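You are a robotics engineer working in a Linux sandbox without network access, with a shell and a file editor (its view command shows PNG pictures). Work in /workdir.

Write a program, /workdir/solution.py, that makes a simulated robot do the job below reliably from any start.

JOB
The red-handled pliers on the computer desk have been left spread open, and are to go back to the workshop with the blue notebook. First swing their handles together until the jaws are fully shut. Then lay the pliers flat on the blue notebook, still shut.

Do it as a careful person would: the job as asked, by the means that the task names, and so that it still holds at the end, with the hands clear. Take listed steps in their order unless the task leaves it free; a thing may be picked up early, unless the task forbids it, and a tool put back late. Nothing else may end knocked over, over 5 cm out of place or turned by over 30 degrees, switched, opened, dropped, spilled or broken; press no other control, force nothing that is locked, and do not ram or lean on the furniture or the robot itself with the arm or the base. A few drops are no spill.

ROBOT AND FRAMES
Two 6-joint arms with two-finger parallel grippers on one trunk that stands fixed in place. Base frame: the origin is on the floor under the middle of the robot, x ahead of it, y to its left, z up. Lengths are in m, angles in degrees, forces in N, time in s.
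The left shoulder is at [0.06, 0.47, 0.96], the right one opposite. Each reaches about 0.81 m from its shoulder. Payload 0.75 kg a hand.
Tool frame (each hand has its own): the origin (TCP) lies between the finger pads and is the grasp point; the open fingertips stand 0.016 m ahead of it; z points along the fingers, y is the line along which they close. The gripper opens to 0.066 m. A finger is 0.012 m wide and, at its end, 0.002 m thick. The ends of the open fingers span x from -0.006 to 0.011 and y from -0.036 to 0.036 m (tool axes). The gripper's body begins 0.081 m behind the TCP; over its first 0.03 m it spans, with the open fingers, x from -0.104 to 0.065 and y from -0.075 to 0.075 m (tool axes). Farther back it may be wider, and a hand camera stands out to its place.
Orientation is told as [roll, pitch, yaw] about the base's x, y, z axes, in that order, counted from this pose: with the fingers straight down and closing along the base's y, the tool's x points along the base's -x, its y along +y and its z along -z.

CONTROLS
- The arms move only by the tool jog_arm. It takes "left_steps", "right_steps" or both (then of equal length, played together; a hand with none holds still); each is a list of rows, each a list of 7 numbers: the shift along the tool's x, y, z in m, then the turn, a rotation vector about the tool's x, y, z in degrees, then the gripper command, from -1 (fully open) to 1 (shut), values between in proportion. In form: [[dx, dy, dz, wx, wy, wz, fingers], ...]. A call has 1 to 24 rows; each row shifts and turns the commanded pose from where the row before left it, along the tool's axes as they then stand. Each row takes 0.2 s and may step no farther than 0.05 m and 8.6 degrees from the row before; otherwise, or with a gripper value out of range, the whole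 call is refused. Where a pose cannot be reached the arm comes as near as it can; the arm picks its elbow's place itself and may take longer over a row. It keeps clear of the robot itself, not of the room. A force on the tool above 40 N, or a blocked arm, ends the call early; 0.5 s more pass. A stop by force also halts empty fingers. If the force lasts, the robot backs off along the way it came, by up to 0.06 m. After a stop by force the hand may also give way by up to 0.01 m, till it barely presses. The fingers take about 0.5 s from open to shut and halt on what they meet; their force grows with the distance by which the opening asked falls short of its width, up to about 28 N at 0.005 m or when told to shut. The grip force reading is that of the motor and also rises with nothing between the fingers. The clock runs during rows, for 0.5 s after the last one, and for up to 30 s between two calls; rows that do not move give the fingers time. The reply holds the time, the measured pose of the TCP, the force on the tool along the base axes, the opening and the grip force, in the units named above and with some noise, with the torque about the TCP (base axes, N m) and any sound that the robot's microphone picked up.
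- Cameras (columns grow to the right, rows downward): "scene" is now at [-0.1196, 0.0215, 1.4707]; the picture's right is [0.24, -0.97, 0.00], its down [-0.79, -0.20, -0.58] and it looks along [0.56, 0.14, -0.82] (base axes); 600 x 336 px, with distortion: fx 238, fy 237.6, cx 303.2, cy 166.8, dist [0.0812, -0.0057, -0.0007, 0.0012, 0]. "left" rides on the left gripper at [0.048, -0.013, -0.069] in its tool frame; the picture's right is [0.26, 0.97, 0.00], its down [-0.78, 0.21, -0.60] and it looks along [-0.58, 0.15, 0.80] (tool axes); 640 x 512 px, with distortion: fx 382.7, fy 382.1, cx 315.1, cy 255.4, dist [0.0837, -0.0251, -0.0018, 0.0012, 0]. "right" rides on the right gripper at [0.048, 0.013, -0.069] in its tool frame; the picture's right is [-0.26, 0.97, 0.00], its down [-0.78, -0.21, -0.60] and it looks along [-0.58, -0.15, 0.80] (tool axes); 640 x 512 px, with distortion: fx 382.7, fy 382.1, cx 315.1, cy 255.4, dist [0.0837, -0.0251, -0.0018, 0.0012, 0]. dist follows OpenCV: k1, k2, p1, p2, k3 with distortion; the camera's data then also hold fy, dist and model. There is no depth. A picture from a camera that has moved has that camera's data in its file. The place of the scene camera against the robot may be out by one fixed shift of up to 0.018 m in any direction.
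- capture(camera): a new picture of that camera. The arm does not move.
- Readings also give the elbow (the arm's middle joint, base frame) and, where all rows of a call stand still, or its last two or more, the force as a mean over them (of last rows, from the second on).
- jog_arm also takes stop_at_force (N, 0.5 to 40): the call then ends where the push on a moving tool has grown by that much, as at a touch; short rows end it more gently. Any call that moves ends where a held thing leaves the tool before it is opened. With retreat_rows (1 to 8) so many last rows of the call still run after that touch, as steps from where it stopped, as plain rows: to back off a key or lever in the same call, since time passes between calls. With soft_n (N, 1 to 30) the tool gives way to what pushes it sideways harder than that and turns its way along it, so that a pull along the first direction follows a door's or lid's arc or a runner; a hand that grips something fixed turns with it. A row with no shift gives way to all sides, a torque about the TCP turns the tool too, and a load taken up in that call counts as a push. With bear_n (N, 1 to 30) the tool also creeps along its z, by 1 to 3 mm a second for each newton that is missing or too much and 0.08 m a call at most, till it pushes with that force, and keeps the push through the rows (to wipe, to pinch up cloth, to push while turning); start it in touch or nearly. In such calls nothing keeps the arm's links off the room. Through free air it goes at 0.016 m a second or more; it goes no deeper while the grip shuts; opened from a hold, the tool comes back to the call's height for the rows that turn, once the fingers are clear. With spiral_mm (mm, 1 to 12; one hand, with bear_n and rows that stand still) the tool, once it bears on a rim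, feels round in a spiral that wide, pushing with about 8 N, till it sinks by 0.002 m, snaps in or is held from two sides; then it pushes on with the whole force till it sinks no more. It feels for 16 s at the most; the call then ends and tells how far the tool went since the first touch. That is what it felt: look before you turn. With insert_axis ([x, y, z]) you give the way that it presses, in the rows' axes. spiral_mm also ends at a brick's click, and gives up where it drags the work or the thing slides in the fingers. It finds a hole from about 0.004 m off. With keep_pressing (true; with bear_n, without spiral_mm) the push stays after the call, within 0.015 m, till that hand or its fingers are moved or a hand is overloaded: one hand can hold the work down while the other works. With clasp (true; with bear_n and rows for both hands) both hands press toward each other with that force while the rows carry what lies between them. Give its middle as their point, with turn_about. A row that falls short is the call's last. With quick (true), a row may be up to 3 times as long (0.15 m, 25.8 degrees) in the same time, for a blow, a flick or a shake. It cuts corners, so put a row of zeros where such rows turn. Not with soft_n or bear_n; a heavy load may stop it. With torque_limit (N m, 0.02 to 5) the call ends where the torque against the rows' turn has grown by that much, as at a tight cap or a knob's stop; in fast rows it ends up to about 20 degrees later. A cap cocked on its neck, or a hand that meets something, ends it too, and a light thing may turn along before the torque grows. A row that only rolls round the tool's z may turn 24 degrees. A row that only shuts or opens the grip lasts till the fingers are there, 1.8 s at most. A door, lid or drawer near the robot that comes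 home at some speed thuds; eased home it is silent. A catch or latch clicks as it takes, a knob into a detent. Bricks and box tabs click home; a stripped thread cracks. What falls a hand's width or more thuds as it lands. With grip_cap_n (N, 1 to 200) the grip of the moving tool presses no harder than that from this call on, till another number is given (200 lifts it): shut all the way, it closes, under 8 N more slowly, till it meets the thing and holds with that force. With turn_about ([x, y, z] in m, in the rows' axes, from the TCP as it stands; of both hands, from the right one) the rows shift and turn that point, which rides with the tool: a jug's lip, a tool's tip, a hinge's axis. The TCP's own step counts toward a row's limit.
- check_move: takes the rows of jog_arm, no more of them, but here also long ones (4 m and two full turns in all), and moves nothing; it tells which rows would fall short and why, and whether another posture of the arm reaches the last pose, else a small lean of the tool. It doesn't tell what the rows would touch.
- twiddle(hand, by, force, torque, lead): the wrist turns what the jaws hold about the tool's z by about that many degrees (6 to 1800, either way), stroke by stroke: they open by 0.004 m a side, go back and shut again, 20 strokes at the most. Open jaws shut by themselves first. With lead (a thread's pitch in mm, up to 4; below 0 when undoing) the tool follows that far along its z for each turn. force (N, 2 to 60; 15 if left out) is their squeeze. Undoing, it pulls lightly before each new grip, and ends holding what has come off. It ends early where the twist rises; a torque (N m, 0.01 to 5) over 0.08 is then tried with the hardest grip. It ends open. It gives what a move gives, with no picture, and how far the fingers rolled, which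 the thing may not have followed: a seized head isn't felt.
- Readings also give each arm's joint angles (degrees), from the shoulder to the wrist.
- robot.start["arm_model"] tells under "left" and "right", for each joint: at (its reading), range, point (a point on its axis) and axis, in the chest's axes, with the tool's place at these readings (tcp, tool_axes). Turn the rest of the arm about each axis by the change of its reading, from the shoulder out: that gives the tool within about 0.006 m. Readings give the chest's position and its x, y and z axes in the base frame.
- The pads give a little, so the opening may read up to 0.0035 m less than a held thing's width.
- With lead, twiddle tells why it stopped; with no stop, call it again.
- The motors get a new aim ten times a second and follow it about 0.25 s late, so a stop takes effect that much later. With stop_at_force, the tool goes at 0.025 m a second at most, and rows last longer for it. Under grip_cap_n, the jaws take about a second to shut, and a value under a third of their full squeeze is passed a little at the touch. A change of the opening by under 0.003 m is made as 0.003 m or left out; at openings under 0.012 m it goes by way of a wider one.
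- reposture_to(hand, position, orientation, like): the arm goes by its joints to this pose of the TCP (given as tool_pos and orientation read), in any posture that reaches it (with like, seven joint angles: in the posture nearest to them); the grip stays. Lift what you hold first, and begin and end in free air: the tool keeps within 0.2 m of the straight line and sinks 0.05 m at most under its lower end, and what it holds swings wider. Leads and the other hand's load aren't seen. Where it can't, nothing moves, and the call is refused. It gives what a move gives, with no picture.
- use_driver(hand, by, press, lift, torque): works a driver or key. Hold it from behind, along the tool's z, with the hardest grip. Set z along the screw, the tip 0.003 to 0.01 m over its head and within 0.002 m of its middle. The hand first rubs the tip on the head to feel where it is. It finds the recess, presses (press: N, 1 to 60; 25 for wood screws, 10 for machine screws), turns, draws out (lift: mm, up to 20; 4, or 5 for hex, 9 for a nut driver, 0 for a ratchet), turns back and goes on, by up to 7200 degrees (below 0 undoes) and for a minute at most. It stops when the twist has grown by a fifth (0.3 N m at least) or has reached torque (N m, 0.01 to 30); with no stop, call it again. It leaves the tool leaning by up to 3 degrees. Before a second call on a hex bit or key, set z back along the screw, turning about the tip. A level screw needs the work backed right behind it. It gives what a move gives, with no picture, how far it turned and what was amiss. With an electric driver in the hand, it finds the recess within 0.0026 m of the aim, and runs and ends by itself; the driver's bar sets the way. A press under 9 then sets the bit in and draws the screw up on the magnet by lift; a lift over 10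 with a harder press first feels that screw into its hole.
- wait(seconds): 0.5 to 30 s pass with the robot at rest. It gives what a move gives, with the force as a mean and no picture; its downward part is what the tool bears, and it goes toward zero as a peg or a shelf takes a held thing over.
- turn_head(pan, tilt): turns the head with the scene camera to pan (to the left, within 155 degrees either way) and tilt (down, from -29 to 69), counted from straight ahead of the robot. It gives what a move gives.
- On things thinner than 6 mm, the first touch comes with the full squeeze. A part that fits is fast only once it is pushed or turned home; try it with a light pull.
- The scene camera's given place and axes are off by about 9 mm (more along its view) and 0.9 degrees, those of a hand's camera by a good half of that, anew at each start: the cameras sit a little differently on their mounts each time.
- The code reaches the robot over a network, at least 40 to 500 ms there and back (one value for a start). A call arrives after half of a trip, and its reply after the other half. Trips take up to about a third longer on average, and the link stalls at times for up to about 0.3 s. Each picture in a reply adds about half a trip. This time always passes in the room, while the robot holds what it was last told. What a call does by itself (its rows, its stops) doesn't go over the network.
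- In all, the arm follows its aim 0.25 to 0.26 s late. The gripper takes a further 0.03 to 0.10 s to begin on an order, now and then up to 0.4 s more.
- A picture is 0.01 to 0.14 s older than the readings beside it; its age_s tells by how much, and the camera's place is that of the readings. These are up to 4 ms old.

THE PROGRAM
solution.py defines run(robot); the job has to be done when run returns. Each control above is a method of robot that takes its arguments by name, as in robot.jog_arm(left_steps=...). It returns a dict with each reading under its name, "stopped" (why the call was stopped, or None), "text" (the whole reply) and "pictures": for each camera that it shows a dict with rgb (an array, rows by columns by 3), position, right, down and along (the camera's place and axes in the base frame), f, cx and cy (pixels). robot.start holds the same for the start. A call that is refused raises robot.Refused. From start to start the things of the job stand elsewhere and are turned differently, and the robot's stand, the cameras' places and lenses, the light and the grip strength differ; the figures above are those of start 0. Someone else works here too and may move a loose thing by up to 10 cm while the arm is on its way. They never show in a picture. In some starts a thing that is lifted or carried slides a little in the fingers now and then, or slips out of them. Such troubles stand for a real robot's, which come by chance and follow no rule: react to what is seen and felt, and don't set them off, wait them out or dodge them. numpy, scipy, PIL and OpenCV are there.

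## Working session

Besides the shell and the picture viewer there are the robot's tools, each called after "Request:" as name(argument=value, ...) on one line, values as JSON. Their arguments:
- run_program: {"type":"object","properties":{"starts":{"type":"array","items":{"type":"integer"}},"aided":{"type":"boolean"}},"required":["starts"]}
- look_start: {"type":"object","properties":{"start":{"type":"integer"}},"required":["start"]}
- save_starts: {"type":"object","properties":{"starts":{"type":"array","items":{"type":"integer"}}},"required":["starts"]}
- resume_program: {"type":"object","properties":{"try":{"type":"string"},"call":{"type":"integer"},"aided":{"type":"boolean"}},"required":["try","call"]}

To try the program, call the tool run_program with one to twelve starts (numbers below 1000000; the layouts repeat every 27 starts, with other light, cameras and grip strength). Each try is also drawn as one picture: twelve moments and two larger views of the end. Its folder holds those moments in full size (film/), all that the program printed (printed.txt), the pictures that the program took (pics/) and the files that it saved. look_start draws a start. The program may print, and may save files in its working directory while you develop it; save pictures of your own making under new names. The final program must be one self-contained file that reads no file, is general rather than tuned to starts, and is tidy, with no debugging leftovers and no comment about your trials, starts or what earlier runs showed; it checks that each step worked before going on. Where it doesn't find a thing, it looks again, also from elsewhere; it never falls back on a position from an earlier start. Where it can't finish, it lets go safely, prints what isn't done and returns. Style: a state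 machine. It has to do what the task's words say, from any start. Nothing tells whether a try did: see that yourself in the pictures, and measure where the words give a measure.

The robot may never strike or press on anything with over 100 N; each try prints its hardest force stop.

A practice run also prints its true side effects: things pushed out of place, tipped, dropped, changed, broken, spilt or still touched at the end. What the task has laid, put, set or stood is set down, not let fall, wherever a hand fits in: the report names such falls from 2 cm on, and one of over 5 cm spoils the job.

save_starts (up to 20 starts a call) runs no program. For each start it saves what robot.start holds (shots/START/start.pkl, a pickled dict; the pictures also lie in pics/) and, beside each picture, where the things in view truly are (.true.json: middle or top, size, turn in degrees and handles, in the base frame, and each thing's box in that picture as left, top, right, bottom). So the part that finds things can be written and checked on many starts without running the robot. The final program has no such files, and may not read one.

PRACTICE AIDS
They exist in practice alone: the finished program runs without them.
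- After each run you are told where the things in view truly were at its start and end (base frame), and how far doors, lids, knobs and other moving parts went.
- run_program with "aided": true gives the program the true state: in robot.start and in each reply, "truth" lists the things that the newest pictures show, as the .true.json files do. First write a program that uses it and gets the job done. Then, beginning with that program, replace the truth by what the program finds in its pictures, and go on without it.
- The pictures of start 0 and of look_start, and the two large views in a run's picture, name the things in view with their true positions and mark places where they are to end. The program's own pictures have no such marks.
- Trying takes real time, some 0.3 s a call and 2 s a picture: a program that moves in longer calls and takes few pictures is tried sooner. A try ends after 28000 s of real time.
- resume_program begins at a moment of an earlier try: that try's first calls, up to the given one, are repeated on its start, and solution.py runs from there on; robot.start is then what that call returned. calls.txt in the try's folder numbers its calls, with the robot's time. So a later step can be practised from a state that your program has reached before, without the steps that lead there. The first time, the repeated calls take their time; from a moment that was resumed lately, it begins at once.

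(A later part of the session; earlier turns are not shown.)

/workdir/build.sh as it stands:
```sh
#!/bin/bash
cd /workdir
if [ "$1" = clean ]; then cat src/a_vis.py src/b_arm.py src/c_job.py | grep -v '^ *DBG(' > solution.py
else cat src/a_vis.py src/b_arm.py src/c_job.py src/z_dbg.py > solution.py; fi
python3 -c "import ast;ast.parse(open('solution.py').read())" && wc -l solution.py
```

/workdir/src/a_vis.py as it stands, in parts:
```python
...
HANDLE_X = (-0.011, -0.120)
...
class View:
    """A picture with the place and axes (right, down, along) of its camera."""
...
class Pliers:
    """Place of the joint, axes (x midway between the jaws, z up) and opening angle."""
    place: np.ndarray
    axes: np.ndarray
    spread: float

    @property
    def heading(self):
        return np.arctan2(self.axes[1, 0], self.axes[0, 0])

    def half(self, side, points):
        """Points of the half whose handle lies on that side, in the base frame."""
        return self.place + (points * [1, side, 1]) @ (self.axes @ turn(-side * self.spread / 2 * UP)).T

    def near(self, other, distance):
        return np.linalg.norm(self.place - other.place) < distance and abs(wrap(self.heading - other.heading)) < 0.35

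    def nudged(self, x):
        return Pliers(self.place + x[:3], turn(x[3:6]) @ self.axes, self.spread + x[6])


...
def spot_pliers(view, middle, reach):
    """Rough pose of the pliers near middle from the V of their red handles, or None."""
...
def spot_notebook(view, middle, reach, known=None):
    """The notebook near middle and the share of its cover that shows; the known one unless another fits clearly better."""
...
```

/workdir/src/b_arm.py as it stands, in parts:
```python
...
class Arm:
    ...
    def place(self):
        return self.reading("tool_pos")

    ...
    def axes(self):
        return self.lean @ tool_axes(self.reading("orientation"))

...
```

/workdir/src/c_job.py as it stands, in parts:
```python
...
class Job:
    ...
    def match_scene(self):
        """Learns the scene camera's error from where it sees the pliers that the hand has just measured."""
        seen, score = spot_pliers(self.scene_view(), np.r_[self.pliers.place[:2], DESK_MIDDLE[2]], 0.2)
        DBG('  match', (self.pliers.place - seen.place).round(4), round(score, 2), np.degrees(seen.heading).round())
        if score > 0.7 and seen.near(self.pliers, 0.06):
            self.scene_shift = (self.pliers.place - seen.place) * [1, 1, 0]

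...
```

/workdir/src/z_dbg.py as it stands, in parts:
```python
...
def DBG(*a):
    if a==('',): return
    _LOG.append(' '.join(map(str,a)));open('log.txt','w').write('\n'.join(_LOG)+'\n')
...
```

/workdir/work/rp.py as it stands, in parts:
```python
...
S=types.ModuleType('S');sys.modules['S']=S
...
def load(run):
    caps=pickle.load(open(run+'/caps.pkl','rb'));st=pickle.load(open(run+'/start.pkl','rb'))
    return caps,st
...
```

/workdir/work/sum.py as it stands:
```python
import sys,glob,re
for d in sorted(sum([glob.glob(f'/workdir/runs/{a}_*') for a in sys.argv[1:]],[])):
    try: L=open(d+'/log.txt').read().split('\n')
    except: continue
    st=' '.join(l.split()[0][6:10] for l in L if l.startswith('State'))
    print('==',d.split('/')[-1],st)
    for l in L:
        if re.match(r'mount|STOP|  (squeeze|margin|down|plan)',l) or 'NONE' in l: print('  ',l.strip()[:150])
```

```bash
cd /workdir && python3 work/sum.py 011; grep -v '^   ' runs/011_start9/log.txt | cut -c1-220
```

```text
== 011_start1 PREP SEAR SURV SHUT SURV GRAS LIFT CARR CARR LAY_ SURV
   mount [-0.0006 -0.005   0.001 ] 0.97
   squeeze -0.0179 0.0322 0.5 | T [0.362, -0.085, 0.763] [0.01, -0.01, 1.0] 0.0 102.0
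   plan [ 0.542 -0.173  0.794] 182.0 0.018 0.095
   plan [ 0.542 -0.173  0.794] 182.0 0.018 0.096
   down 0.0153 | T [0.544, -0.182, 0.773] [-0.03, -0.08, 1.0] -0.0 179.0
   margin 0.0017 0.71
== 011_start10 PREP SEAR SURV SHUT SURV GRAS LIFT CARR CARR LAY_ SURV
   mount [ 0.0006 -0.0025  0.0084] 0.99
   squeeze -0.0175 0.0338 0.1 | T [0.362, -0.085, 0.762] [0.01, -0.01, 1.0] -0.0 105.0
   plan [ 0.563 -0.166  0.797] 270.0 0.018 0.043
   plan [ 0.563 -0.166  0.797] 270.0 0.018 0.045
   down 0.0236 | T [0.565, -0.16, 0.772] [-0.02, -0.01, 1.0] -0.0 -86.0
   margin 0.0128 0.58
== 011_start12 PREP SEAR SURV SHUT BACK SURV GRAS LIFT CARR CARR LAY_ SURV
   mount [-0.0121  0.0108 -0.0256] 0.74
   mount [ 0.0008 -0.0018  0.0155] 1.0
   STOPPED stopped in row 16 (right hand): the held thing left the tool; the commanded pose is now the measured one
   plan [ 0.566 -0.208  0.796] 270.0 0.018 0.056
   plan [ 0.566 -0.208  0.796] 270.0 0.018 0.059
   down 0.0283 | T [0.574, -0.208, 0.772] [-0.05, -0.05, 1.0] -0.0 -90.0
   margin -0.0027 0.62
== 011_start3 PREP SEAR SURV SHUT BACK SURV GRAS LIFT CARR CARR LAY_ SURV
   mount [ 0.0028 -0.0025  0.0066] 1.0
   STOPPED stopped in row 13 (right hand): the held thing left the tool; the commanded pose is now the measured one
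   plan [ 0.534 -0.18   0.797] 191.0 0.018 0.122
   plan [ 0.534 -0.18   0.797] 191.0 0.018 0.121
   down 0.0196 | T [0.535, -0.181, 0.772] [-0.01, -0.03, 1.0] 0.0 -165.0
   margin 0.007 0.67
== 011_start9 PREP SEAR SURV SHUT SURV GRAS LIFT CARR CARR LAY_ SURV
   mount [0.0032 0.0015 0.013 ] 0.97
   squeeze -0.0175 0.0334 2.6 | T [0.361, -0.133, 0.763] [0.01, -0.02, 1.0] -0.0 104.0
   plan [ 0.569 -0.211  0.798] 270.0 0.018 0.056
   plan [ 0.569 -0.211  0.798] 270.0 0.018 0.063
   down 0.0245 | T [0.573, -0.208, 0.773] [-0.04, -0.06, 1.0] -0.0 -88.0
   margin 0.0005 0.59
State.PREPARE 0.0
mount [0.0032 0.0015 0.013 ] 0.97 
State.SEARCH 6.2
  scene [ 0.371 -0.121  0.762] 105.0 0.98
  notebook [ 0.572 -0.163  0.762] 90.0 0.833 None
State.SURVEY 6.2
  spot [ 0.362 -0.136  0.762] 100.0 0.97
  survey [ 0.359  -0.1367  0.7638] h101.4 z[ 0.037 -0.   ] s25.1 tool[-57.8 -14.5 136.8] lean[0. 0. 0.] | T [0.36, -0.128, 0.764] [0.02, -0.03, 1.0] 24.9 90.0
  match [-0.009  -0.015   0.0019] 0.97 105.0
State.SHUT 11.5
  track [ 0.3614 -0.1312  0.7634] h102.0 z[ 0.016 -0.013] s24.3 tool[-0.5 -2.2 53.9] lean[-0.  -2.1  0. ] | T [0.36, -0.128, 0.764] [0.02, -0.03, 1.0] 24.9 90.0
  track [ 0.3618 -0.1305  0.7639] h101.8 z[-0.005 -0.003] s24.2 tool[16.6 -0.2 32.6] lean[-0.8 -3.1  0. ] | T [0.36, -0.128, 0.764] [0.02, -0.03, 1.0] 24.9 90.0
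  squeeze -0.0175 0.0334 2.6 | T [0.361, -0.133, 0.763] [0.01, -0.02, 1.0] -0.0 104.0
State.SURVEY 35.0
  spot [ 0.365 -0.146  0.764] 105.0 0.97
  survey [ 0.3666 -0.1437  0.7649] h103.1 z[-0.014  0.028] s-0.1 tool[-57.5   4.8 135.5] lean[-1.  -2.8  0. ] | T [0.361, -0.133, 0.763] [0.01, -0.01, 1.0] -0.0 104.0
  match [-0.003  -0.012   0.0011] 0.99 110.0
State.GRASP 37.4
  track [ 0.3644 -0.1382  0.7652] h103.0 z[-0.009 -0.004] s-0.2 tool[-21.9  -1.9  59. ] lean[ 0.6 -2.  -0. ] | T [0.361, -0.133, 0.763] [0.01, -0.01, 1.0] -0.0 104.0
  track [ 0.3646 -0.1371  0.7656] h103.1 z[-0.004 -0.005] s-0.6 tool[ 3.8  1.4 31. ] lean[ 0.4 -1.5 -0. ] | T [0.361, -0.133, 0.763] [0.01, -0.01, 1.0] -0.0 104.0
  hold 0.0218 30.1 [ 0.3627 -0.1381  0.7659] h101.1 z[ 0.006 -0.01 ] s0.1 tool[ 2.3 -0.3  8.5] lean[ 0.2 -1.3 -0. ] | T [0.36, -0.136, 0.763] [0.01, -0.01, 1.0] -0.0 102.0
State.LIFT 53.5
  hold 0.0218 29.8 [ 0.3626 -0.1378  0.7978] h101.9 z[0.007 0.03 ] s0.1 tool[ 2.4 -0.3  8.2] lean[ 0.2 -1.3 -0. ] | T [0.36, -0.136, 0.794] [0.01, 0.03, 1.0] -0.0 103.0
State.CARRY 58.1
  plan [ 0.569 -0.211  0.798] 270.0 0.018 0.056
  hold 0.0217 29.5 [ 0.4946 -0.1845  0.7996] h-90.1 z[ 0.039 -0.015] s-0.0 tool[2.5 1.4 8.6] lean[ 0.2 -1.3 -0. ] | T [0.496, -0.183, 0.799] [0.01, -0.03, 1.0] -0.0 -89.0
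State.CARRY 66.5
  plan [ 0.569 -0.211  0.798] 270.0 0.018 0.063
  hold 0.0217 29.7 [ 0.5679 -0.2113  0.7971] h-89.3 z[ 0.022 -0.049] s-0.0 tool[2.4 1.3 8.8] lean[ 0.2 -1.3 -0. ] | T [0.57, -0.211, 0.797] [-0.03, -0.05, 1.0] -0.0 -88.0
  notebook [ 0.572 -0.163  0.762] 90.0 0.629 (array([ 0.572, -0.163,  0.762]), 0.629)
State.LAY_DOWN 70.2
  down 0.0245 | T [0.573, -0.208, 0.773] [-0.04, -0.06, 1.0] -0.0 -88.0
State.SURVEY 89.3
  spot [ 0.574 -0.211  0.773] -90.0 0.98
  survey [ 0.5749 -0.2097  0.7678] h-90.1 z[ 0.05  -0.006] s0.1 tool[-42.   -3.4 143.2] lean[ 0.2 -1.3 -0. ] | T [0.574, -0.208, 0.772] [0.0, 0.0, 1.0] 0.0 -88.0
  notebook [-0.027 -0.018 -0.009] 0.0 0.594 None
  margin 0.0005 0.59
```

View /workdir/runs/011_start9/film.png

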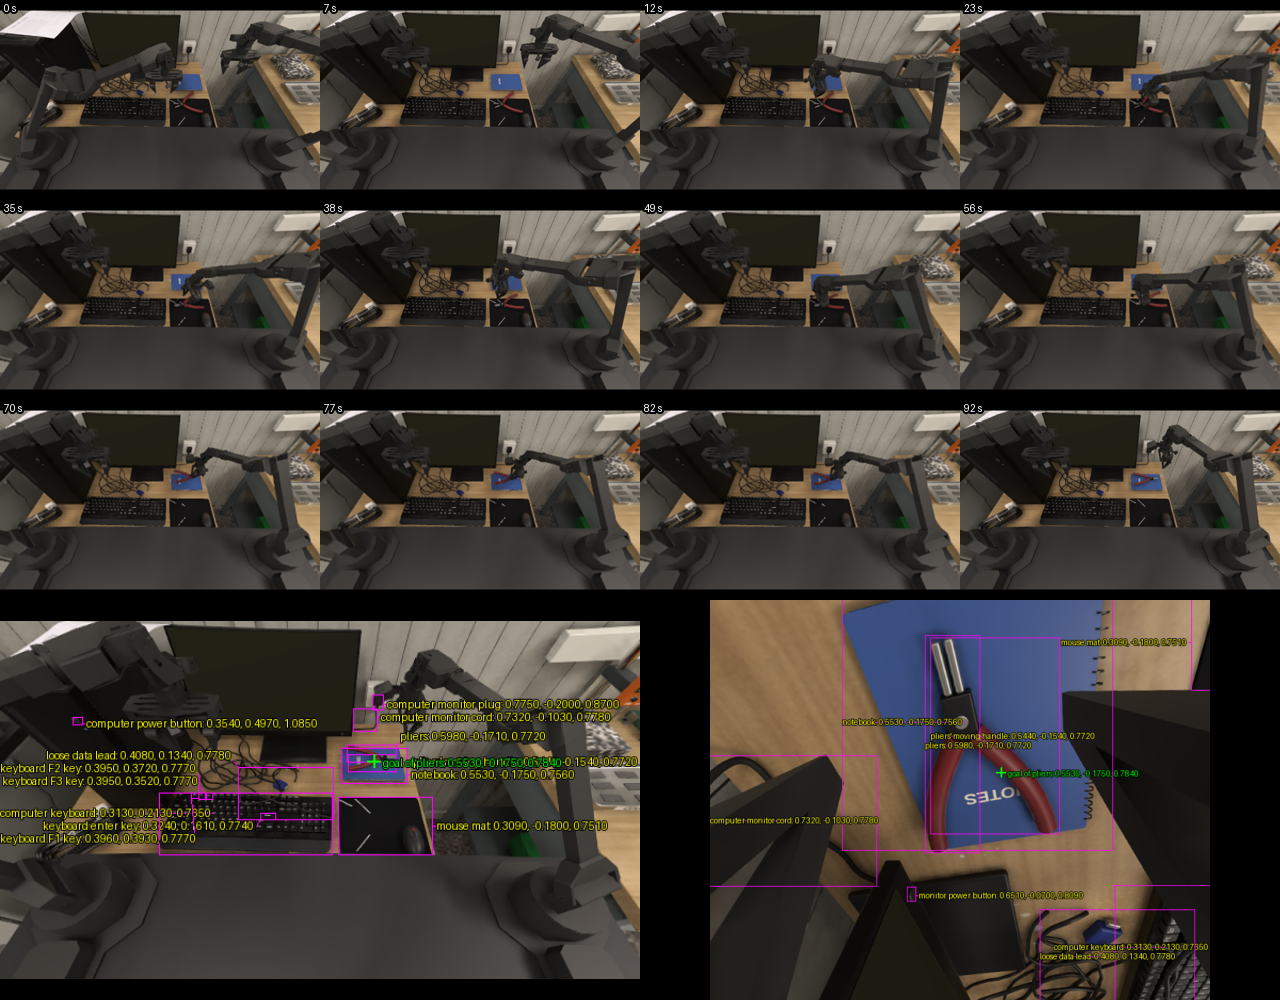

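```bash
cd /workdir/work && cat > t7.py <<'E'
from rp import *
import glob
ims=[]
for run in sorted(glob.glob('../runs/011_*'))+['../runs/010_start4']:
    caps,st=load(run)
    idx=[i for i,c in enumerate(caps) if 'right' in c['pictures'] and 0.015<c['read']['right_opening']<0.025]
    # last two distinct poses
    seen=[];
    for i in idx:
        if not seen or np.linalg.norm(np.array(caps[i]['read']['right_tool_pos'])-caps[seen[-1]]['read']['right_tool_pos'])>1e-3: seen.append(i)
    im=[cv2.resize(caps[i]['pictures']['right']['rgb'][:,:,::-1],(400,320)) for i in seen[-3:-1]]
    ims.append(np.hstack(im))
cv2.imwrite('a.png',np.vstack([np.hstack(ims[i:i+2]) for i in (0,2,4)]))
E
python3 t7.py
```

```text
(no output)
```

View /workdir/work/a.png

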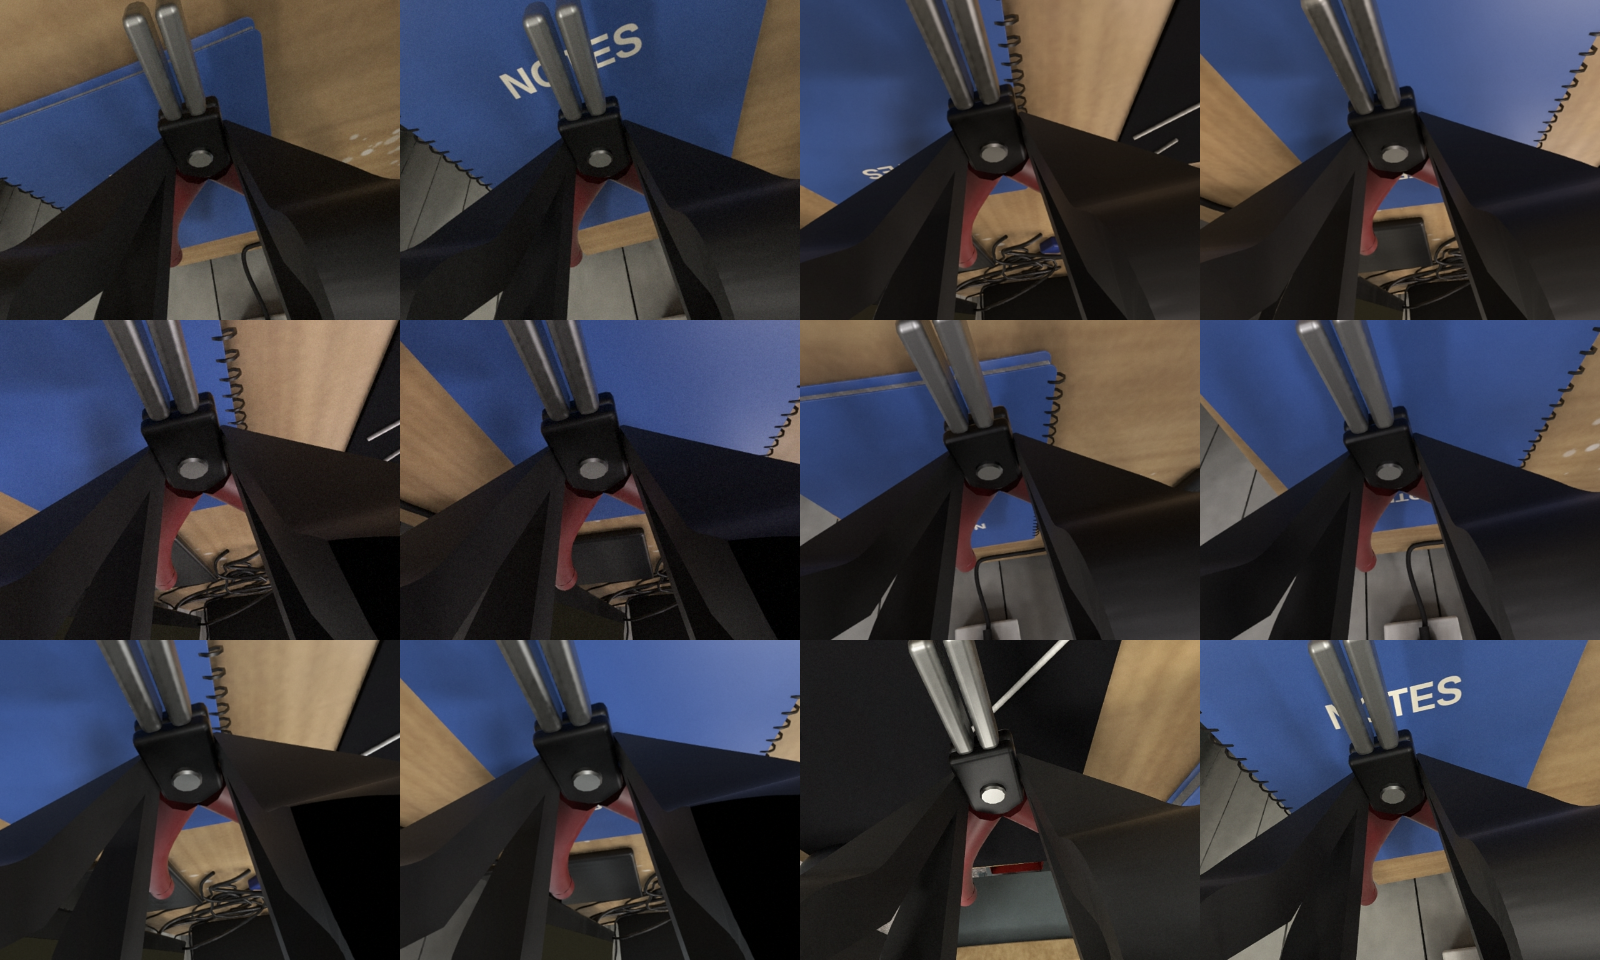

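```bash
cd /workdir/work && ls ../shots/0 ../shots/0/pics; cat > t8.py <<'E'
from rp import *
import glob,json
rows=[]
for run in sorted(glob.glob('../runs/01[01]_*')):
    caps,st=load(run)
    sc=[c for c in caps if 'scene' in c['pictures']]
    out=[]
    nb=None
    for c in sc[:3]:
        T={t['name']:t for t in c['truth']}
        v=S.View(c['pictures']['scene'])
        p,s=S.spot_pliers(v,S.DESK_MIDDLE,S.DESK_REACH)
        if nb is None:
            n,s2=S.spot_notebook(v,S.DESK_MIDDLE,S.DESK_REACH)
            nb=n.middle[:2]-T['notebook'].get('middle',T['notebook'].get('top'))[:2]
            out.append('nb %s yaw %s'%((nb*1000).round(),T['notebook']['yaw']))
        if "pliers' moving handle" in T:
            e=p.place[:2]-T["pliers' moving handle"]['pivot'][:2]
            out.append('pl %s d %s'%((e*1000).round(),((nb-e)*1000).round()))
    print(run[8:],*out,sep=' | ')
E
python3 t8.py
```

```text
../shots/0:
pics
start.pkl

../shots/0/pics:
000_left.json
000_left.png
000_left.true.json
000_right.json
000_right.png
000_right.true.json
000_scene.json
000_scene.png
000_scene.true.jsonTraceback (most recent call last):
  File "/workdir/work/t8.py", line 15, in <module>
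    nb=n.middle[:2]-T['notebook'].get('middle',T['notebook'].get('top'))[:2]
                    ~~~~~~~~~~~~~~~~~~~~~~~~~~~~~~~~~~~~~~~~~~~~~~~~~~~~^^^^
TypeError: 'NoneType' object is not subscriptable
```

```bash
cd /workdir/work && python3 -c "
import json;T=json.load(open('../shots/0/pics/000_scene.true.json'))
T=T if isinstance(T,list) else T.get('things',T)
for t in T[:4]:print(t)"
```

```text
{'name': "pliers' moving handle", 'centre': [0.46, -0.116, 0.762], 'moves': 'turns', 'axis': [0.02, -0.03, 1.0], 'pivot': [0.41, -0.078, 0.764], 'now': 24.9, 'shut_open': [0.0, 25.0], 'box': [352, 145, 393, 166]}
{'name': 'pliers', 'centre': [0.385, -0.114, 0.764], 'size': [0.171, 0.073, 0.024], 'yaw': 90.0, 'tilt': 2, 'foot_top_z': [0.748, 0.779], 'box': [352, 157, 401, 184]}
{'name': 'notebook', 'centre': [0.629, -0.165, 0.756], 'size': [0.155, 0.21, 0.013], 'yaw': -98.0, 'tilt': 0, 'foot_top_z': [0.75, 0.763], 'box': [368, 103, 418, 151]}
{'name': 'keyboard enter key', 'centre': [0.374, 0.211, 0.774], 'handles': [[0.374, 0.211, 0.778]], 'moves': 'slides', 'axis': [0.0, 0.0, -1.0], 'now': -0.0, 'shut_open': [0.0, 0.003], 'box': [279, 149, 291, 156]}
```

```bash
cd /workdir/work && sed -i "s/T\['notebook'\].get('middle',T\['notebook'\].get('top'))/T['notebook']['centre']/" t8.py && python3 t8.py
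```

```text
010_start1 | nb [ 4. 25.] yaw 93.0 | pl [ 3. 20.] d [1. 5.] | pl [ 3. 20.] d [1. 5.] | pl [-138. -271.] d [142. 296.]
010_start10 | nb [  1. -20.] yaw 0.0 | pl [ -1. -22.] d [2. 2.] | pl [ -1. -22.] d [2. 2.] | pl [ 30. -24.] d [-29.   4.]
010_start11 | nb [23.  4.] yaw 0.0 | pl [ 6. -1.] d [17.  5.] | pl [18. -1.] d [5. 5.] | pl [49. -1.] d [-26.   5.]
010_start2 | nb [29.  4.] yaw -92.0 | pl [23.  5.] d [ 6. -1.] | pl [23.  5.] d [ 6. -1.] | pl [  15. -249.] d [ 14. 253.]
010_start3 | nb [ -5. -10.] yaw -84.0 | pl [ -4. -10.] d [-1.  0.] | pl [ -4. -10.] d [-1.  0.] | pl [119.  89.] d [-124.  -99.]
010_start4 | nb [28. -4.] yaw 87.0 | pl [26. -7.] d [2. 3.] | pl [23. -4.] d [5. 0.] | pl [-259. -273.] d [287. 269.]
010_start6 | nb [13.  0.] yaw 0.0 | pl [11. -5.] d [2. 5.] | pl [11. -5.] d [2. 5.] | pl [ 50. -10.] d [-37.  10.]
010_start7 | nb [10. 10.] yaw 0.0 | pl [5. 5.] d [5. 5.] | pl [5. 5.] d [5. 5.] | pl [43.  4.] d [-33.   6.]
010_start8 | nb [-16.  -2.] yaw 0.0 | pl [-18.  -4.] d [2. 2.] | pl [-18.  -4.] d [2. 2.] | pl [ 15. -10.] d [-31.   8.]
010_start9 | nb [19. 12.] yaw 0.0 | pl [11.  7.] d [8. 5.] | pl [11.  7.] d [8. 5.] | pl [46.  2.] d [-27.  10.]
011_start1 | nb [ 4. 25.] yaw 93.0 | pl [ 3. 20.] d [1. 5.] | pl [ 3. 20.] d [1. 5.] | pl [-6. 18.] d [10.  7.]
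011_start10 | nb [  1. -20.] yaw 0.0 | pl [ -1. -22.] d [2. 2.] | pl [ -1. -22.] d [2. 2.] | pl [ -6. -21.] d [7. 1.]
011_start12 | nb [-5. -6.] yaw 0.0 | pl [-10. -11.] d [5. 5.] | pl [-10. -11.] d [5. 5.] | pl [ -9. -10.] d [4. 4.]
011_start3 | nb [ -5. -10.] yaw -84.0 | pl [ -4. -10.] d [-1.  0.] | pl [ -4. -10.] d [-1.  0.] | pl [-11.  -8.] d [ 6. -2.]
011_start9 | nb [19. 12.] yaw 0.0 | pl [11.  7.] d [8. 5.] | pl [11.  7.] d [8. 5.] | pl [4. 6.] d [15.  6.]
```

```bash
cd /workdir && python3 - <<'E'
p='src/a_vis.py';s=open(p).read()
s=s.replace('''    def half(self, side, points):''','''    @property
    def between_handles(self):
        return self.place + np.mean(HANDLE_X) * self.axes[:, 0]

    def half(self, side, points):''')
open(p,'w').write(s)
p='src/c_job.py';s=open(p).read()
s=s.replace("self.scene_shift = (self.pliers.place - seen.place) * [1, 1, 0]","self.scene_shift = (self.pliers.between_handles - seen.between_handles) * [1, 1, 0]")
s=s.replace("DBG('  match', (self.pliers.place - seen.place).round(4)","DBG('  match', (self.pliers.between_handles - seen.between_handles).round(4)")
open(p,'w').write(s)
E
./build.sh
```

```text
959 solution.py
```

Request:
run_program(starts=[13,14,15,16,17,18,19], aided=true)

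```text
start 13: the program ran to its end; ended at 128 s after 79 calls; force stops 0; side effects: none; picture: runs/012_start13/film.png
truly, at the start (base frame, m): pliers' moving handle middle [0.41, -0.116, 0.762], turned to 24.9 degrees (shut 0.0, open 25.0); pliers middle [0.335, -0.114, 0.764], turned 90.0 degrees; notebook middle [0.553, -0.125, 0.756], turned 0.0 degrees; loose cable tie middle [0.388, -0.025, 0.754]; loose cable tie middle [0.378, -0.078, 0.754]; loose data lead middle [0.408, 0.184, 0.778]; mouse mat middle [0.309, -0.13, 0.751], turned 0.0 degrees; keyboard enter key middle [0.324, 0.211, 0.774], slid to -0.0 (shut 0.0, open 0.003); video plug middle [0.453, 0.187, 0.758], turned -30.0 degrees; computer mouse middle [0.25, -0.21, 0.77], turned 0.0 degrees; computer keyboard middle [0.313, 0.263, 0.765], turned -92.0 degrees; monitor power button middle [0.651, -0.02, 0.809], slid to -0.0 (shut 0.0, open 0.003); computer monitor middle [0.659, 0.215, 0.932], turned -90.0 degrees; keyboard F3 key middle [0.395, 0.402, 0.777], slid to -0.0 (shut 0.0, open 0.003)
truly, at the end (base frame, m): pliers' moving handle middle [0.538, -0.113, 0.772], turned to -0.0 degrees (shut 0.0, open 25.0); pliers middle [0.591, -0.136, 0.772], turned -93.0 degrees; notebook middle [0.555, -0.125, 0.756], turned 0.0 degrees; computer monitor plug middle [0.775, -0.15, 0.87], turned -90.0 degrees; monitor power button middle [0.651, -0.02, 0.809], slid to -0.0 (shut 0.0, open 0.003); computer monitor cord middle [0.732, -0.053, 0.778]; loose cable tie middle [0.378, -0.078, 0.754]; loose cable tie middle [0.388, -0.025, 0.754]; keyboard enter key middle [0.324, 0.211, 0.774], slid to -0.0 (shut 0.0, open 0.003); mouse mat middle [0.309, -0.13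, 0.751], turned 0.0 degrees; computer power button middle [0.354, 0.547, 1.085], slid to -0.0 (shut 0.0, open 0.003); computer keyboard middle [0.313, 0.263, 0.765], turned -92.0 degrees; loose data lead middle [0.408, 0.184, 0.778]; computer mouse middle [0.25, -0.21, 0.77], turned 0.0 degrees; keyboard F3 key middle [0.395, 0.402, 0.777], slid to -0.0 (shut 0.0, open 0.003); video plug middle [0.453, 0.187, 0.758], turned -30.0 degrees
truly, parts that move: pliers' moving handle turns from 0 (shut) to 25 (open) degrees: 24.9 at the start, -0 to 24.9 on the way, -0 at the end; keyboard enter key slides from 0 (shut) to 3 (open) mm: -0 at the start, -0 to -0 on the way, -0 at the end; monitor power button slides from 0 (shut) to 3 (open) mm: -0 at the start, -0 to -0 on the way, -0 at the end; keyboard F3 key slides from 0 (shut) to 3 (open) mm: -0 at the start, -0 to -0 on the way, -0 at the end; computer power button slides from 0 (shut) to 3 (open) mm: -0 at the start, -0 to -0 on the way, -0 at the end; keyboard F2 key slides from 0 (shut) to 3 (open) mm: -0 at the start, -0 to -0 on the way, -0 at the end; keyboard F1 key slides from 0 (shut) to 3 (open) mm: -0 at the start, -0 to -0 on the way, -0 at the end; keyboard escape key slides from 0 (shut) to 3 (open) mm: -0 at the start, -0 to -0 on the way, -0 at the end

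start 14: the program ran to its end; ended at 80 s after 50 calls; force stops 0; side effects: none; picture: runs/012_start14/film.png
truly, at the start (base frame, m): pliers' moving handle middle [0.41, -0.166, 0.762], turned to 24.9 degrees (shut 0.0, open 25.0); pliers middle [0.335, -0.164, 0.764], turned 90.0 degrees; notebook middle [0.553, -0.175, 0.756], turned 0.0 degrees; loose cable tie middle [0.388, -0.075, 0.754]; loose cable tie middle [0.378, -0.128, 0.754]; mouse mat middle [0.309, -0.18, 0.751], turned 0.0 degrees; keyboard enter key middle [0.324, 0.161, 0.774], slid to -0.0 (shut 0.0, open 0.003); loose data lead middle [0.408, 0.134, 0.778]; computer mouse middle [0.25, -0.26, 0.77], turned 0.0 degrees; video plug middle [0.453, 0.137, 0.758], turned -30.0 degrees; computer keyboard middle [0.313, 0.213, 0.765], turned -92.0 degrees; monitor power button middle [0.651, -0.07, 0.809], slid to -0.0 (shut 0.0, open 0.003); keyboard F3 key middle [0.395, 0.352, 0.777], slid to -0.0 (shut 0.0, open 0.003); keyboard F2 key middle [0.395, 0.372, 0.777], slid to -0.0 (shut 0.0, open 0.003); steel coupon middle [0.377, -0.818, 0.805], turned -92.0 degrees; steel coupon middle [0.421, -0.819, 0.805], turned -87.0 degrees
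truly, at the end (base frame, m): pliers' moving handle middle [0.524, -0.157, 0.772], turned to -0.0 degrees (shut 0.0, open 25.0); pliers middle [0.58, -0.17, 0.772], turned -84.0 degrees; notebook middle [0.553, -0.175, 0.756], turned 0.0 degrees; computer monitor plug middle [0.775, -0.2, 0.87], turned -90.0 degrees; monitor power button middle [0.651, -0.07, 0.809], slid to -0.0 (shut 0.0, open 0.003); computer monitor cord middle [0.732, -0.103, 0.778]; loose cable tie middle [0.377, -0.127, 0.754]; loose cable tie middle [0.388, -0.075, 0.754]; mouse mat middle [0.309, -0.18, 0.751], turned 0.0 degrees; keyboard enter key middle [0.324, 0.161, 0.774], slid to -0.0 (shut 0.0, open 0.003); computer keyboard middle [0.313, 0.213, 0.765], turned -92.0 degrees; keyboard F3 key middle [0.395, 0.352, 0.777], slid to -0.0 (shut 0.0, open 0.003); loose data lead middle [0.408, 0.134, 0.778]; keyboard F2 key middle [0.395, 0.372, 0.777], slid to -0.0 (shut 0.0, open 0.003); computer mouse middle [0.25, -0.26, 0.77], turned 0.0 degrees; keyboard F1 key middle [0.396, 0.393, 0.777], slid to -0.0 (shut 0.0, open 0.003)
truly, parts that move: pliers' moving handle turns from 0 (shut) to 25 (open) degrees: 24.9 at the start, -0 to 24.9 on the way, -0 at the end; keyboard enter key slides from 0 (shut) to 3 (open) mm: -0 at the start, -0 to -0 on the way, -0 at the end; monitor power button slides from 0 (shut) to 3 (open) mm: -0 at the start, -0 to -0 on the way, -0 at the end; keyboard F3 key slides from 0 (shut) to 3 (open) mm: -0 at the start, -0 to -0 on the way, -0 at the end; keyboard F2 key slides from 0 (shut) to 3 (open) mm: -0 at the start, -0 to -0 on the way, -0 at the end; keyboard F1 key slides from 0 (shut) to 3 (open) mm: -0 at the start, -0 to -0 on the way, -0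 at the end; keyboard escape key slides from 0 (shut) to 3 (open) mm: -0 at the start, -0 to -0 on the way, -0 at the end
SHUT: stopped in row 16 (right hand): the held thing left the tool; the commanded pose is now the measured one

start 15: the program ran to its end; ended at 128 s after 64 calls; force stops 0; side effects: none; picture: runs/012_start15/film.png
truly, at the start (base frame, m): pliers' moving handle middle [0.41, -0.116, 0.762], turned to 24.9 degrees (shut 0.0, open 25.0); pliers middle [0.335, -0.114, 0.764], turned 90.0 degrees; notebook middle [0.553, -0.125, 0.756], turned 0.0 degrees; loose data lead middle [0.408, 0.184, 0.778]; loose cable tie middle [0.388, -0.025, 0.754]; video plug middle [0.453, 0.187, 0.758], turned -30.0 degrees; keyboard enter key middle [0.324, 0.211, 0.774], slid to -0.0 (shut 0.0, open 0.003); computer keyboard middle [0.313, 0.263, 0.765], turned -92.0 degrees; monitor power button middle [0.651, -0.02, 0.809], slid to -0.0 (shut 0.0, open 0.003); mouse mat middle [0.309, -0.13, 0.751], turned 0.0 degrees; computer monitor middle [0.659, 0.215, 0.932], turned -90.0 degrees; computer mouse middle [0.25, -0.21, 0.77], turned 0.0 degrees; keyboard F3 key middle [0.395, 0.402, 0.777], slid to -0.0 (shut 0.0, open 0.003); computer monitor cord middle [0.732, -0.053, 0.778]; computer monitor plug middle [0.775, -0.15, 0.87], turned -90.0 degrees; keyboard F2 key middle [0.395, 0.422, 0.777], slid to -0.0 (shut 0.0, open 0.003)
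truly, at the end (base frame, m): pliers' moving handle middle [0.518, -0.101, 0.772], turned to -0.0 degrees (shut 0.0, open 25.0); pliers middle [0.572, -0.119, 0.772], turned -89.0 degrees; notebook middle [0.553, -0.125, 0.756], turned 0.0 degrees; monitor power button middle [0.651, -0.02, 0.809], slid to -0.0 (shut 0.0, open 0.003); computer monitor cord middle [0.732, -0.053, 0.778]; loose cable tie middle [0.388, -0.025, 0.754]; mouse mat middle [0.309, -0.13, 0.751], turned 0.0 degrees; keyboard enter key middle [0.324, 0.211, 0.774], slid to -0.0 (shut 0.0, open 0.003); computer keyboard middle [0.313, 0.263, 0.765], turned -92.0 degrees; loose data lead middle [0.408, 0.184, 0.778]; computer mouse middle [0.25, -0.21, 0.77], turned 0.0 degrees; keyboard F3 key middle [0.395, 0.402, 0.777], slid to -0.0 (shut 0.0, open 0.003); keyboard F2 key middle [0.395, 0.422, 0.777], slid to -0.0 (shut 0.0, open 0.003); video plug middle [0.453, 0.187, 0.758], turned -30.0 degrees; keyboard F1 key middle [0.396, 0.443, 0.777], slid to -0.0 (shut 0.0, open 0.003); keyboard escape key middle [0.397, 0.484, 0.777], slid to -0.0 (shut 0.0, open 0.003)
truly, parts that move: pliers' moving handle turns from 0 (shut) to 25 (open) degrees: 24.9 at the start, -0 to 24.9 on the way, -0 at the end; keyboard enter key slides from 0 (shut) to 3 (open) mm: -0 at the start, -0 to -0 on the way, -0 at the end; monitor power button slides from 0 (shut) to 3 (open) mm: -0 at the start, -0 to -0 on the way, -0 at the end; keyboard F3 key slides from 0 (shut) to 3 (open) mm: -0 at the start, -0 to -0 on the way, -0 at the end; keyboard F2 key slides from 0 (shut) to 3 (open) mm: -0 at the start, -0 to -0 on the way, -0 at the end; keyboard F1 key slides from 0 (shut) to 3 (open) mm: -0 at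 the start, -0 to -0 on the way, -0 at the end; keyboard escape key slides from 0 (shut) to 3 (open) mm: -0 at the start, -0 to -0 on the way, -0 at the end
SHUT: stopped in row 16 (right hand): the held thing left the tool; the commanded pose is now the measured one
LIFT: stopped in row 6 (right hand): the held thing left the tool; the commanded pose is now the measured one

start 16: the program ran to its end; ended at 107 s after 49 calls; force stops 0; side effects: none; picture: runs/012_start16/film.png
truly, at the start (base frame, m): pliers' moving handle middle [0.41, -0.116, 0.762], turned to 24.9 degrees (shut 0.0, open 25.0); pliers middle [0.335, -0.114, 0.764], turned 90.0 degrees; notebook middle [0.553, -0.125, 0.756], turned 0.0 degrees; loose cable tie middle [0.388, -0.025, 0.754]; loose cable tie middle [0.378, -0.078, 0.754]; loose data lead middle [0.408, 0.184, 0.778]; keyboard enter key middle [0.324, 0.211, 0.774], slid to -0.0 (shut 0.0, open 0.003); mouse mat middle [0.309, -0.13, 0.751], turned 0.0 degrees; video plug middle [0.453, 0.187, 0.758], turned -30.0 degrees; computer keyboard middle [0.313, 0.263, 0.765], turned -92.0 degrees; computer mouse middle [0.25, -0.21, 0.77], turned 0.0 degrees; monitor power button middle [0.651, -0.02, 0.809], slid to -0.0 (shut 0.0, open 0.003); computer monitor middle [0.659, 0.215, 0.932], turned -90.0 degrees; keyboard F3 key middle [0.395, 0.402, 0.777], slid to -0.0 (shut 0.0, open 0.003); keyboard F2 key middle [0.395, 0.422, 0.777], slid to -0.0 (shut 0.0, open 0.003); computer monitor cord middle [0.732, -0.053, 0.778]
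truly, at the end (base frame, m): pliers' moving handle middle [0.541, -0.096, 0.772], turned to 0.2 degrees (shut 0.0, open 25.0); pliers middle [0.595, -0.117, 0.772], turned -91.0 degrees; notebook middle [0.553, -0.125, 0.756], turned 0.0 degrees; computer monitor plug middle [0.775, -0.15, 0.87], turned -90.0 degrees; monitor power button middle [0.651, -0.02, 0.809], slid to -0.0 (shut 0.0, open 0.003); computer monitor cord middle [0.732, -0.053, 0.778]; loose cable tie middle [0.378, -0.078, 0.754]; loose cable tie middle [0.388, -0.025, 0.754]; computer power button middle [0.354, 0.547, 1.085], slid to -0.0 (shut 0.0, open 0.003); keyboard enter key middle [0.324, 0.211, 0.774], slid to -0.0 (shut 0.0, open 0.003); mouse mat middle [0.309, -0.13, 0.751], turned 0.0 degrees; computer keyboard middle [0.313, 0.263, 0.765], turned -92.0 degrees; loose data lead middle [0.408, 0.184, 0.778]; keyboard F3 key middle [0.395, 0.402, 0.777], slid to -0.0 (shut 0.0, open 0.003); computer mouse middle [0.25, -0.21, 0.77], turned 0.0 degrees; keyboard F2 key middle [0.395, 0.422, 0.777], slid to -0.0 (shut 0.0, open 0.003)
truly, parts that move: pliers' moving handle turns from 0 (shut) to 25 (open) degrees: 24.9 at the start, -0 to 24.9 on the way, 0.2 at the end; keyboard enter key slides from 0 (shut) to 3 (open) mm: -0 at the start, -0 to -0 on the way, -0 at the end; monitor power button slides from 0 (shut) to 3 (open) mm: -0 at the start, -0 to -0 on the way, -0 at the end; keyboard F3 key slides from 0 (shut) to 3 (open) mm: -0 at the start, -0 to -0 on the way, -0 at the end; keyboard F2 key slides from 0 (shut) to 3 (open) mm: -0 at the start, -0 to -0 on the way, -0 at the end; computer power button slides from 0 (shut) to 3 (open) mm: -0 at the start, -0 to -0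 on the way, -0 at the end; keyboard F1 key slides from 0 (shut) to 3 (open) mm: -0 at the start, -0 to -0 on the way, -0 at the end; keyboard escape key slides from 0 (shut) to 3 (open) mm: -0 at the start, -0 to -0 on the way, -0 at the end
SHUT: stopped in row 15 (right hand): the held thing left the tool; the commanded pose is now the measured one

start 17: the program ran to its end; ended at 101 s after 52 calls; force stops 0; side effects: none; picture: runs/012_start17/film.png
truly, at the start (base frame, m): pliers' moving handle middle [0.41, -0.116, 0.762], turned to 24.9 degrees (shut 0.0, open 25.0); pliers middle [0.335, -0.114, 0.764], turned 90.0 degrees; notebook middle [0.553, -0.125, 0.756], turned 0.0 degrees; loose data lead middle [0.408, 0.184, 0.778]; loose cable tie middle [0.388, -0.025, 0.754]; keyboard enter key middle [0.324, 0.211, 0.774], slid to -0.0 (shut 0.0, open 0.003); loose cable tie middle [0.378, -0.078, 0.754]; video plug middle [0.453, 0.187, 0.758], turned -30.0 degrees; mouse mat middle [0.309, -0.13, 0.751], turned 0.0 degrees; computer keyboard middle [0.313, 0.263, 0.765], turned -92.0 degrees; computer mouse middle [0.25, -0.21, 0.77], turned 0.0 degrees; monitor power button middle [0.651, -0.02, 0.809], slid to -0.0 (shut 0.0, open 0.003); computer monitor middle [0.659, 0.215, 0.932], turned -90.0 degrees; steel coupon middle [0.421, -0.769, 0.805], turned -87.0 degrees; steel coupon middle [0.463, -0.769, 0.805], turned -85.0 degrees; steel coupon middle [0.377, -0.768, 0.805], turned -92.0 degrees
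truly, at the end (base frame, m): pliers' moving handle middle [0.523, -0.094, 0.772], turned to -0.0 degrees (shut 0.0, open 25.0); pliers middle [0.577, -0.114, 0.772], turned -91.0 degrees; notebook middle [0.553, -0.125, 0.756], turned 0.0 degrees; computer monitor plug middle [0.775, -0.15, 0.87], turned -90.0 degrees; monitor power button middle [0.651, -0.02, 0.809], slid to -0.0 (shut 0.0, open 0.003); loose cable tie middle [0.378, -0.078, 0.754]; computer monitor cord middle [0.732, -0.053, 0.778]; loose cable tie middle [0.388, -0.025, 0.754]; mouse mat middle [0.309, -0.13, 0.751], turned 0.0 degrees; keyboard enter key middle [0.324, 0.211, 0.774], slid to -0.0 (shut 0.0, open 0.003); computer keyboard middle [0.313, 0.263, 0.765], turned -92.0 degrees; loose data lead middle [0.408, 0.184, 0.778]; computer mouse middle [0.25, -0.21, 0.77], turned 0.0 degrees; keyboard F3 key middle [0.395, 0.402, 0.777], slid to -0.0 (shut 0.0, open 0.003); keyboard F2 key middle [0.395, 0.422, 0.777], slid to -0.0 (shut 0.0, open 0.003); video plug middle [0.453, 0.187, 0.758], turned -30.0 degrees
truly, parts that move: pliers' moving handle turns from 0 (shut) to 25 (open) degrees: 24.9 at the start, -0 to 24.9 on the way, -0 at the end; keyboard enter key slides from 0 (shut) to 3 (open) mm: -0 at the start, -0 to -0 on the way, -0 at the end; monitor power button slides from 0 (shut) to 3 (open) mm: -0 at the start, -0 to -0 on the way, -0 at the end; keyboard F3 key slides from 0 (shut) to 3 (open) mm: -0 at the start, -0 to -0 on the way, -0 at the end; keyboard F2 key slides from 0 (shut) to 3 (open) mm: -0 at the start, -0 to -0 on the way, -0 at the end; keyboard F1 key slides from 0 (shut) to 3 (open) mm: -0 at the start, -0 to -0 on the way, -0 at the end; keyboard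 escape key slides from 0 (shut) to 3 (open) mm: -0 at the start, -0 to -0 on the way, -0 at the end

start 18: the program ran to its end; ended at 80 s after 47 calls; force stops 0; side effects: none; picture: runs/012_start18/film.png
truly, at the start (base frame, m): pliers' moving handle middle [0.41, -0.116, 0.762], turned to 24.9 degrees (shut 0.0, open 25.0); pliers middle [0.335, -0.114, 0.764], turned 90.0 degrees; notebook middle [0.553, -0.125, 0.756], turned 0.0 degrees; loose cable tie middle [0.388, -0.025, 0.754]; loose data lead middle [0.408, 0.184, 0.778]; keyboard enter key middle [0.324, 0.211, 0.774], slid to -0.0 (shut 0.0, open 0.003); loose cable tie middle [0.378, -0.078, 0.754]; video plug middle [0.453, 0.187, 0.758], turned -30.0 degrees; mouse mat middle [0.309, -0.13, 0.751], turned 0.0 degrees; computer keyboard middle [0.313, 0.263, 0.765], turned -92.0 degrees; monitor power button middle [0.651, -0.02, 0.809], slid to -0.0 (shut 0.0, open 0.003); computer mouse middle [0.25, -0.21, 0.77], turned 0.0 degrees; computer monitor middle [0.659, 0.215, 0.932], turned -90.0 degrees; keyboard F3 key middle [0.395, 0.402, 0.777], slid to -0.0 (shut 0.0, open 0.003); keyboard F2 key middle [0.395, 0.422, 0.777], slid to -0.0 (shut 0.0, open 0.003); keyboard F1 key middle [0.396, 0.443, 0.777], slid to -0.0 (shut 0.0, open 0.003)
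truly, at the end (base frame, m): pliers' moving handle middle [0.532, -0.103, 0.772], turned to -0.0 degrees (shut 0.0, open 25.0); pliers middle [0.587, -0.12, 0.772], turned -88.0 degrees; notebook middle [0.553, -0.125, 0.756], turned 0.0 degrees; computer monitor plug middle [0.775, -0.15, 0.87], turned -90.0 degrees; monitor power button middle [0.651, -0.02, 0.809], slid to -0.0 (shut 0.0, open 0.003); computer monitor cord middle [0.732, -0.053, 0.778]; loose cable tie middle [0.378, -0.078, 0.754]; computer power button middle [0.354, 0.547, 1.085], slid to -0.0 (shut 0.0, open 0.003); loose cable tie middle [0.388, -0.025, 0.754]; keyboard enter key middle [0.324, 0.211, 0.774], slid to -0.0 (shut 0.0, open 0.003); computer keyboard middle [0.313, 0.263, 0.765], turned -92.0 degrees; mouse mat middle [0.309, -0.13, 0.751], turned 0.0 degrees; loose data lead middle [0.408, 0.184, 0.778]; keyboard F3 key middle [0.395, 0.402, 0.777], slid to -0.0 (shut 0.0, open 0.003); computer mouse middle [0.25, -0.21, 0.77], turned 0.0 degrees; keyboard F2 key middle [0.395, 0.422, 0.777], slid to -0.0 (shut 0.0, open 0.003)
truly, parts that move: pliers' moving handle turns from 0 (shut) to 25 (open) degrees: 24.9 at the start, 0 to 24.9 on the way, -0 at the end; keyboard enter key slides from 0 (shut) to 3 (open) mm: -0 at the start, -0 to -0 on the way, -0 at the end; monitor power button slides from 0 (shut) to 3 (open) mm: -0 at the start, -0 to -0 on the way, -0 at the end; keyboard F3 key slides from 0 (shut) to 3 (open) mm: -0 at the start, -0 to -0 on the way, -0 at the end; keyboard F2 key slides from 0 (shut) to 3 (open) mm: -0 at the start, -0 to -0 on the way, -0 at the end; keyboard F1 key slides from 0 (shut) to 3 (open) mm: -0 at the start, -0 to -0 on the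 way, -0 at the end; keyboard escape key slides from 0 (shut) to 3 (open) mm: -0 at the start, -0 to -0 on the way, -0 at the end; computer power button slides from 0 (shut) to 3 (open) mm: -0 at the start, -0 to -0 on the way, -0 at the end
SHUT: stopped in row 16 (right hand): the held thing left the tool; the commanded pose is now the measured one

start 19: the program ran to its end; ended at 109 s after 68 calls; force stops 0; side effects: none; picture: runs/012_start19/film.png
truly, at the start (base frame, m): pliers' moving handle middle [0.41, -0.116, 0.762], turned to 24.9 degrees (shut 0.0, open 25.0); pliers middle [0.335, -0.114, 0.764], turned 90.0 degrees; notebook middle [0.553, -0.125, 0.756], turned 0.0 degrees; computer mouse middle [0.25, -0.21, 0.77], turned 0.0 degrees; loose cable tie middle [0.388, -0.025, 0.754]; mouse mat middle [0.309, -0.13, 0.751], turned 0.0 degrees; loose cable tie middle [0.378, -0.078, 0.754]; keyboard enter key middle [0.324, 0.211, 0.774], slid to -0.0 (shut 0.0, open 0.003); loose data lead middle [0.408, 0.184, 0.778]; computer keyboard middle [0.313, 0.263, 0.765], turned -92.0 degrees; video plug middle [0.453, 0.187, 0.758], turned -30.0 degrees; computer monitor plug middle [0.775, -0.15, 0.87], turned -90.0 degrees; monitor power button middle [0.651, -0.02, 0.809], slid to -0.0 (shut 0.0, open 0.003)
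truly, at the end (base frame, m): pliers' moving handle middle [0.539, -0.096, 0.772], turned to -0.0 degrees (shut 0.0, open 25.0); pliers middle [0.592, -0.119, 0.772], turned -93.0 degrees; notebook middle [0.553, -0.125, 0.756], turned 0.0 degrees; computer monitor plug middle [0.775, -0.15, 0.87], turned -90.0 degrees; monitor power button middle [0.651, -0.02, 0.809], slid to -0.0 (shut 0.0, open 0.003); computer monitor cord middle [0.732, -0.053, 0.778]; loose cable tie middle [0.378, -0.078, 0.754]; loose cable tie middle [0.388, -0.025, 0.754]; mouse mat middle [0.309, -0.13, 0.751], turned 0.0 degrees; keyboard enter key middle [0.324, 0.211, 0.774], slid to -0.0 (shut 0.0, open 0.003); computer keyboard middle [0.313, 0.263, 0.765], turned -92.0 degrees; loose data lead middle [0.408, 0.184, 0.778]; computer mouse middle [0.25, -0.21, 0.77], turned 0.0 degrees; keyboard F3 key middle [0.395, 0.402, 0.777], slid to -0.0 (shut 0.0, open 0.003); keyboard F2 key middle [0.395, 0.422, 0.777], slid to -0.0 (shut 0.0, open 0.003); video plug middle [0.453, 0.187, 0.758], turned -30.0 degrees
truly, parts that move: pliers' moving handle turns from 0 (shut) to 25 (open) degrees: 24.9 at the start, 0 to 24.9 on the way, -0 at the end; keyboard enter key slides from 0 (shut) to 3 (open) mm: -0 at the start, -0 to -0 on the way, -0 at the end; monitor power button slides from 0 (shut) to 3 (open) mm: -0 at the start, -0 to -0 on the way, -0 at the end; keyboard F3 key slides from 0 (shut) to 3 (open) mm: -0 at the start, -0 to -0 on the way, -0 at the end; keyboard F2 key slides from 0 (shut) to 3 (open) mm: -0 at the start, -0 to -0 on the way, -0 at the end; keyboard F1 key slides from 0 (shut) to 3 (open) mm: -0 at the start, -0 to -0 on the way, -0 at the end; keyboard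 escape key slides from 0 (shut) to 3 (open) mm: -0 at the start, -0 to -0 on the way, -0 at the end
SHUT: stopped in row 16 (right hand): the held thing left the tool; the commanded pose is now the measured one
LIFT: stopped in row 7 (right hand): the held thing left the tool; the commanded pose is now the measured one
```

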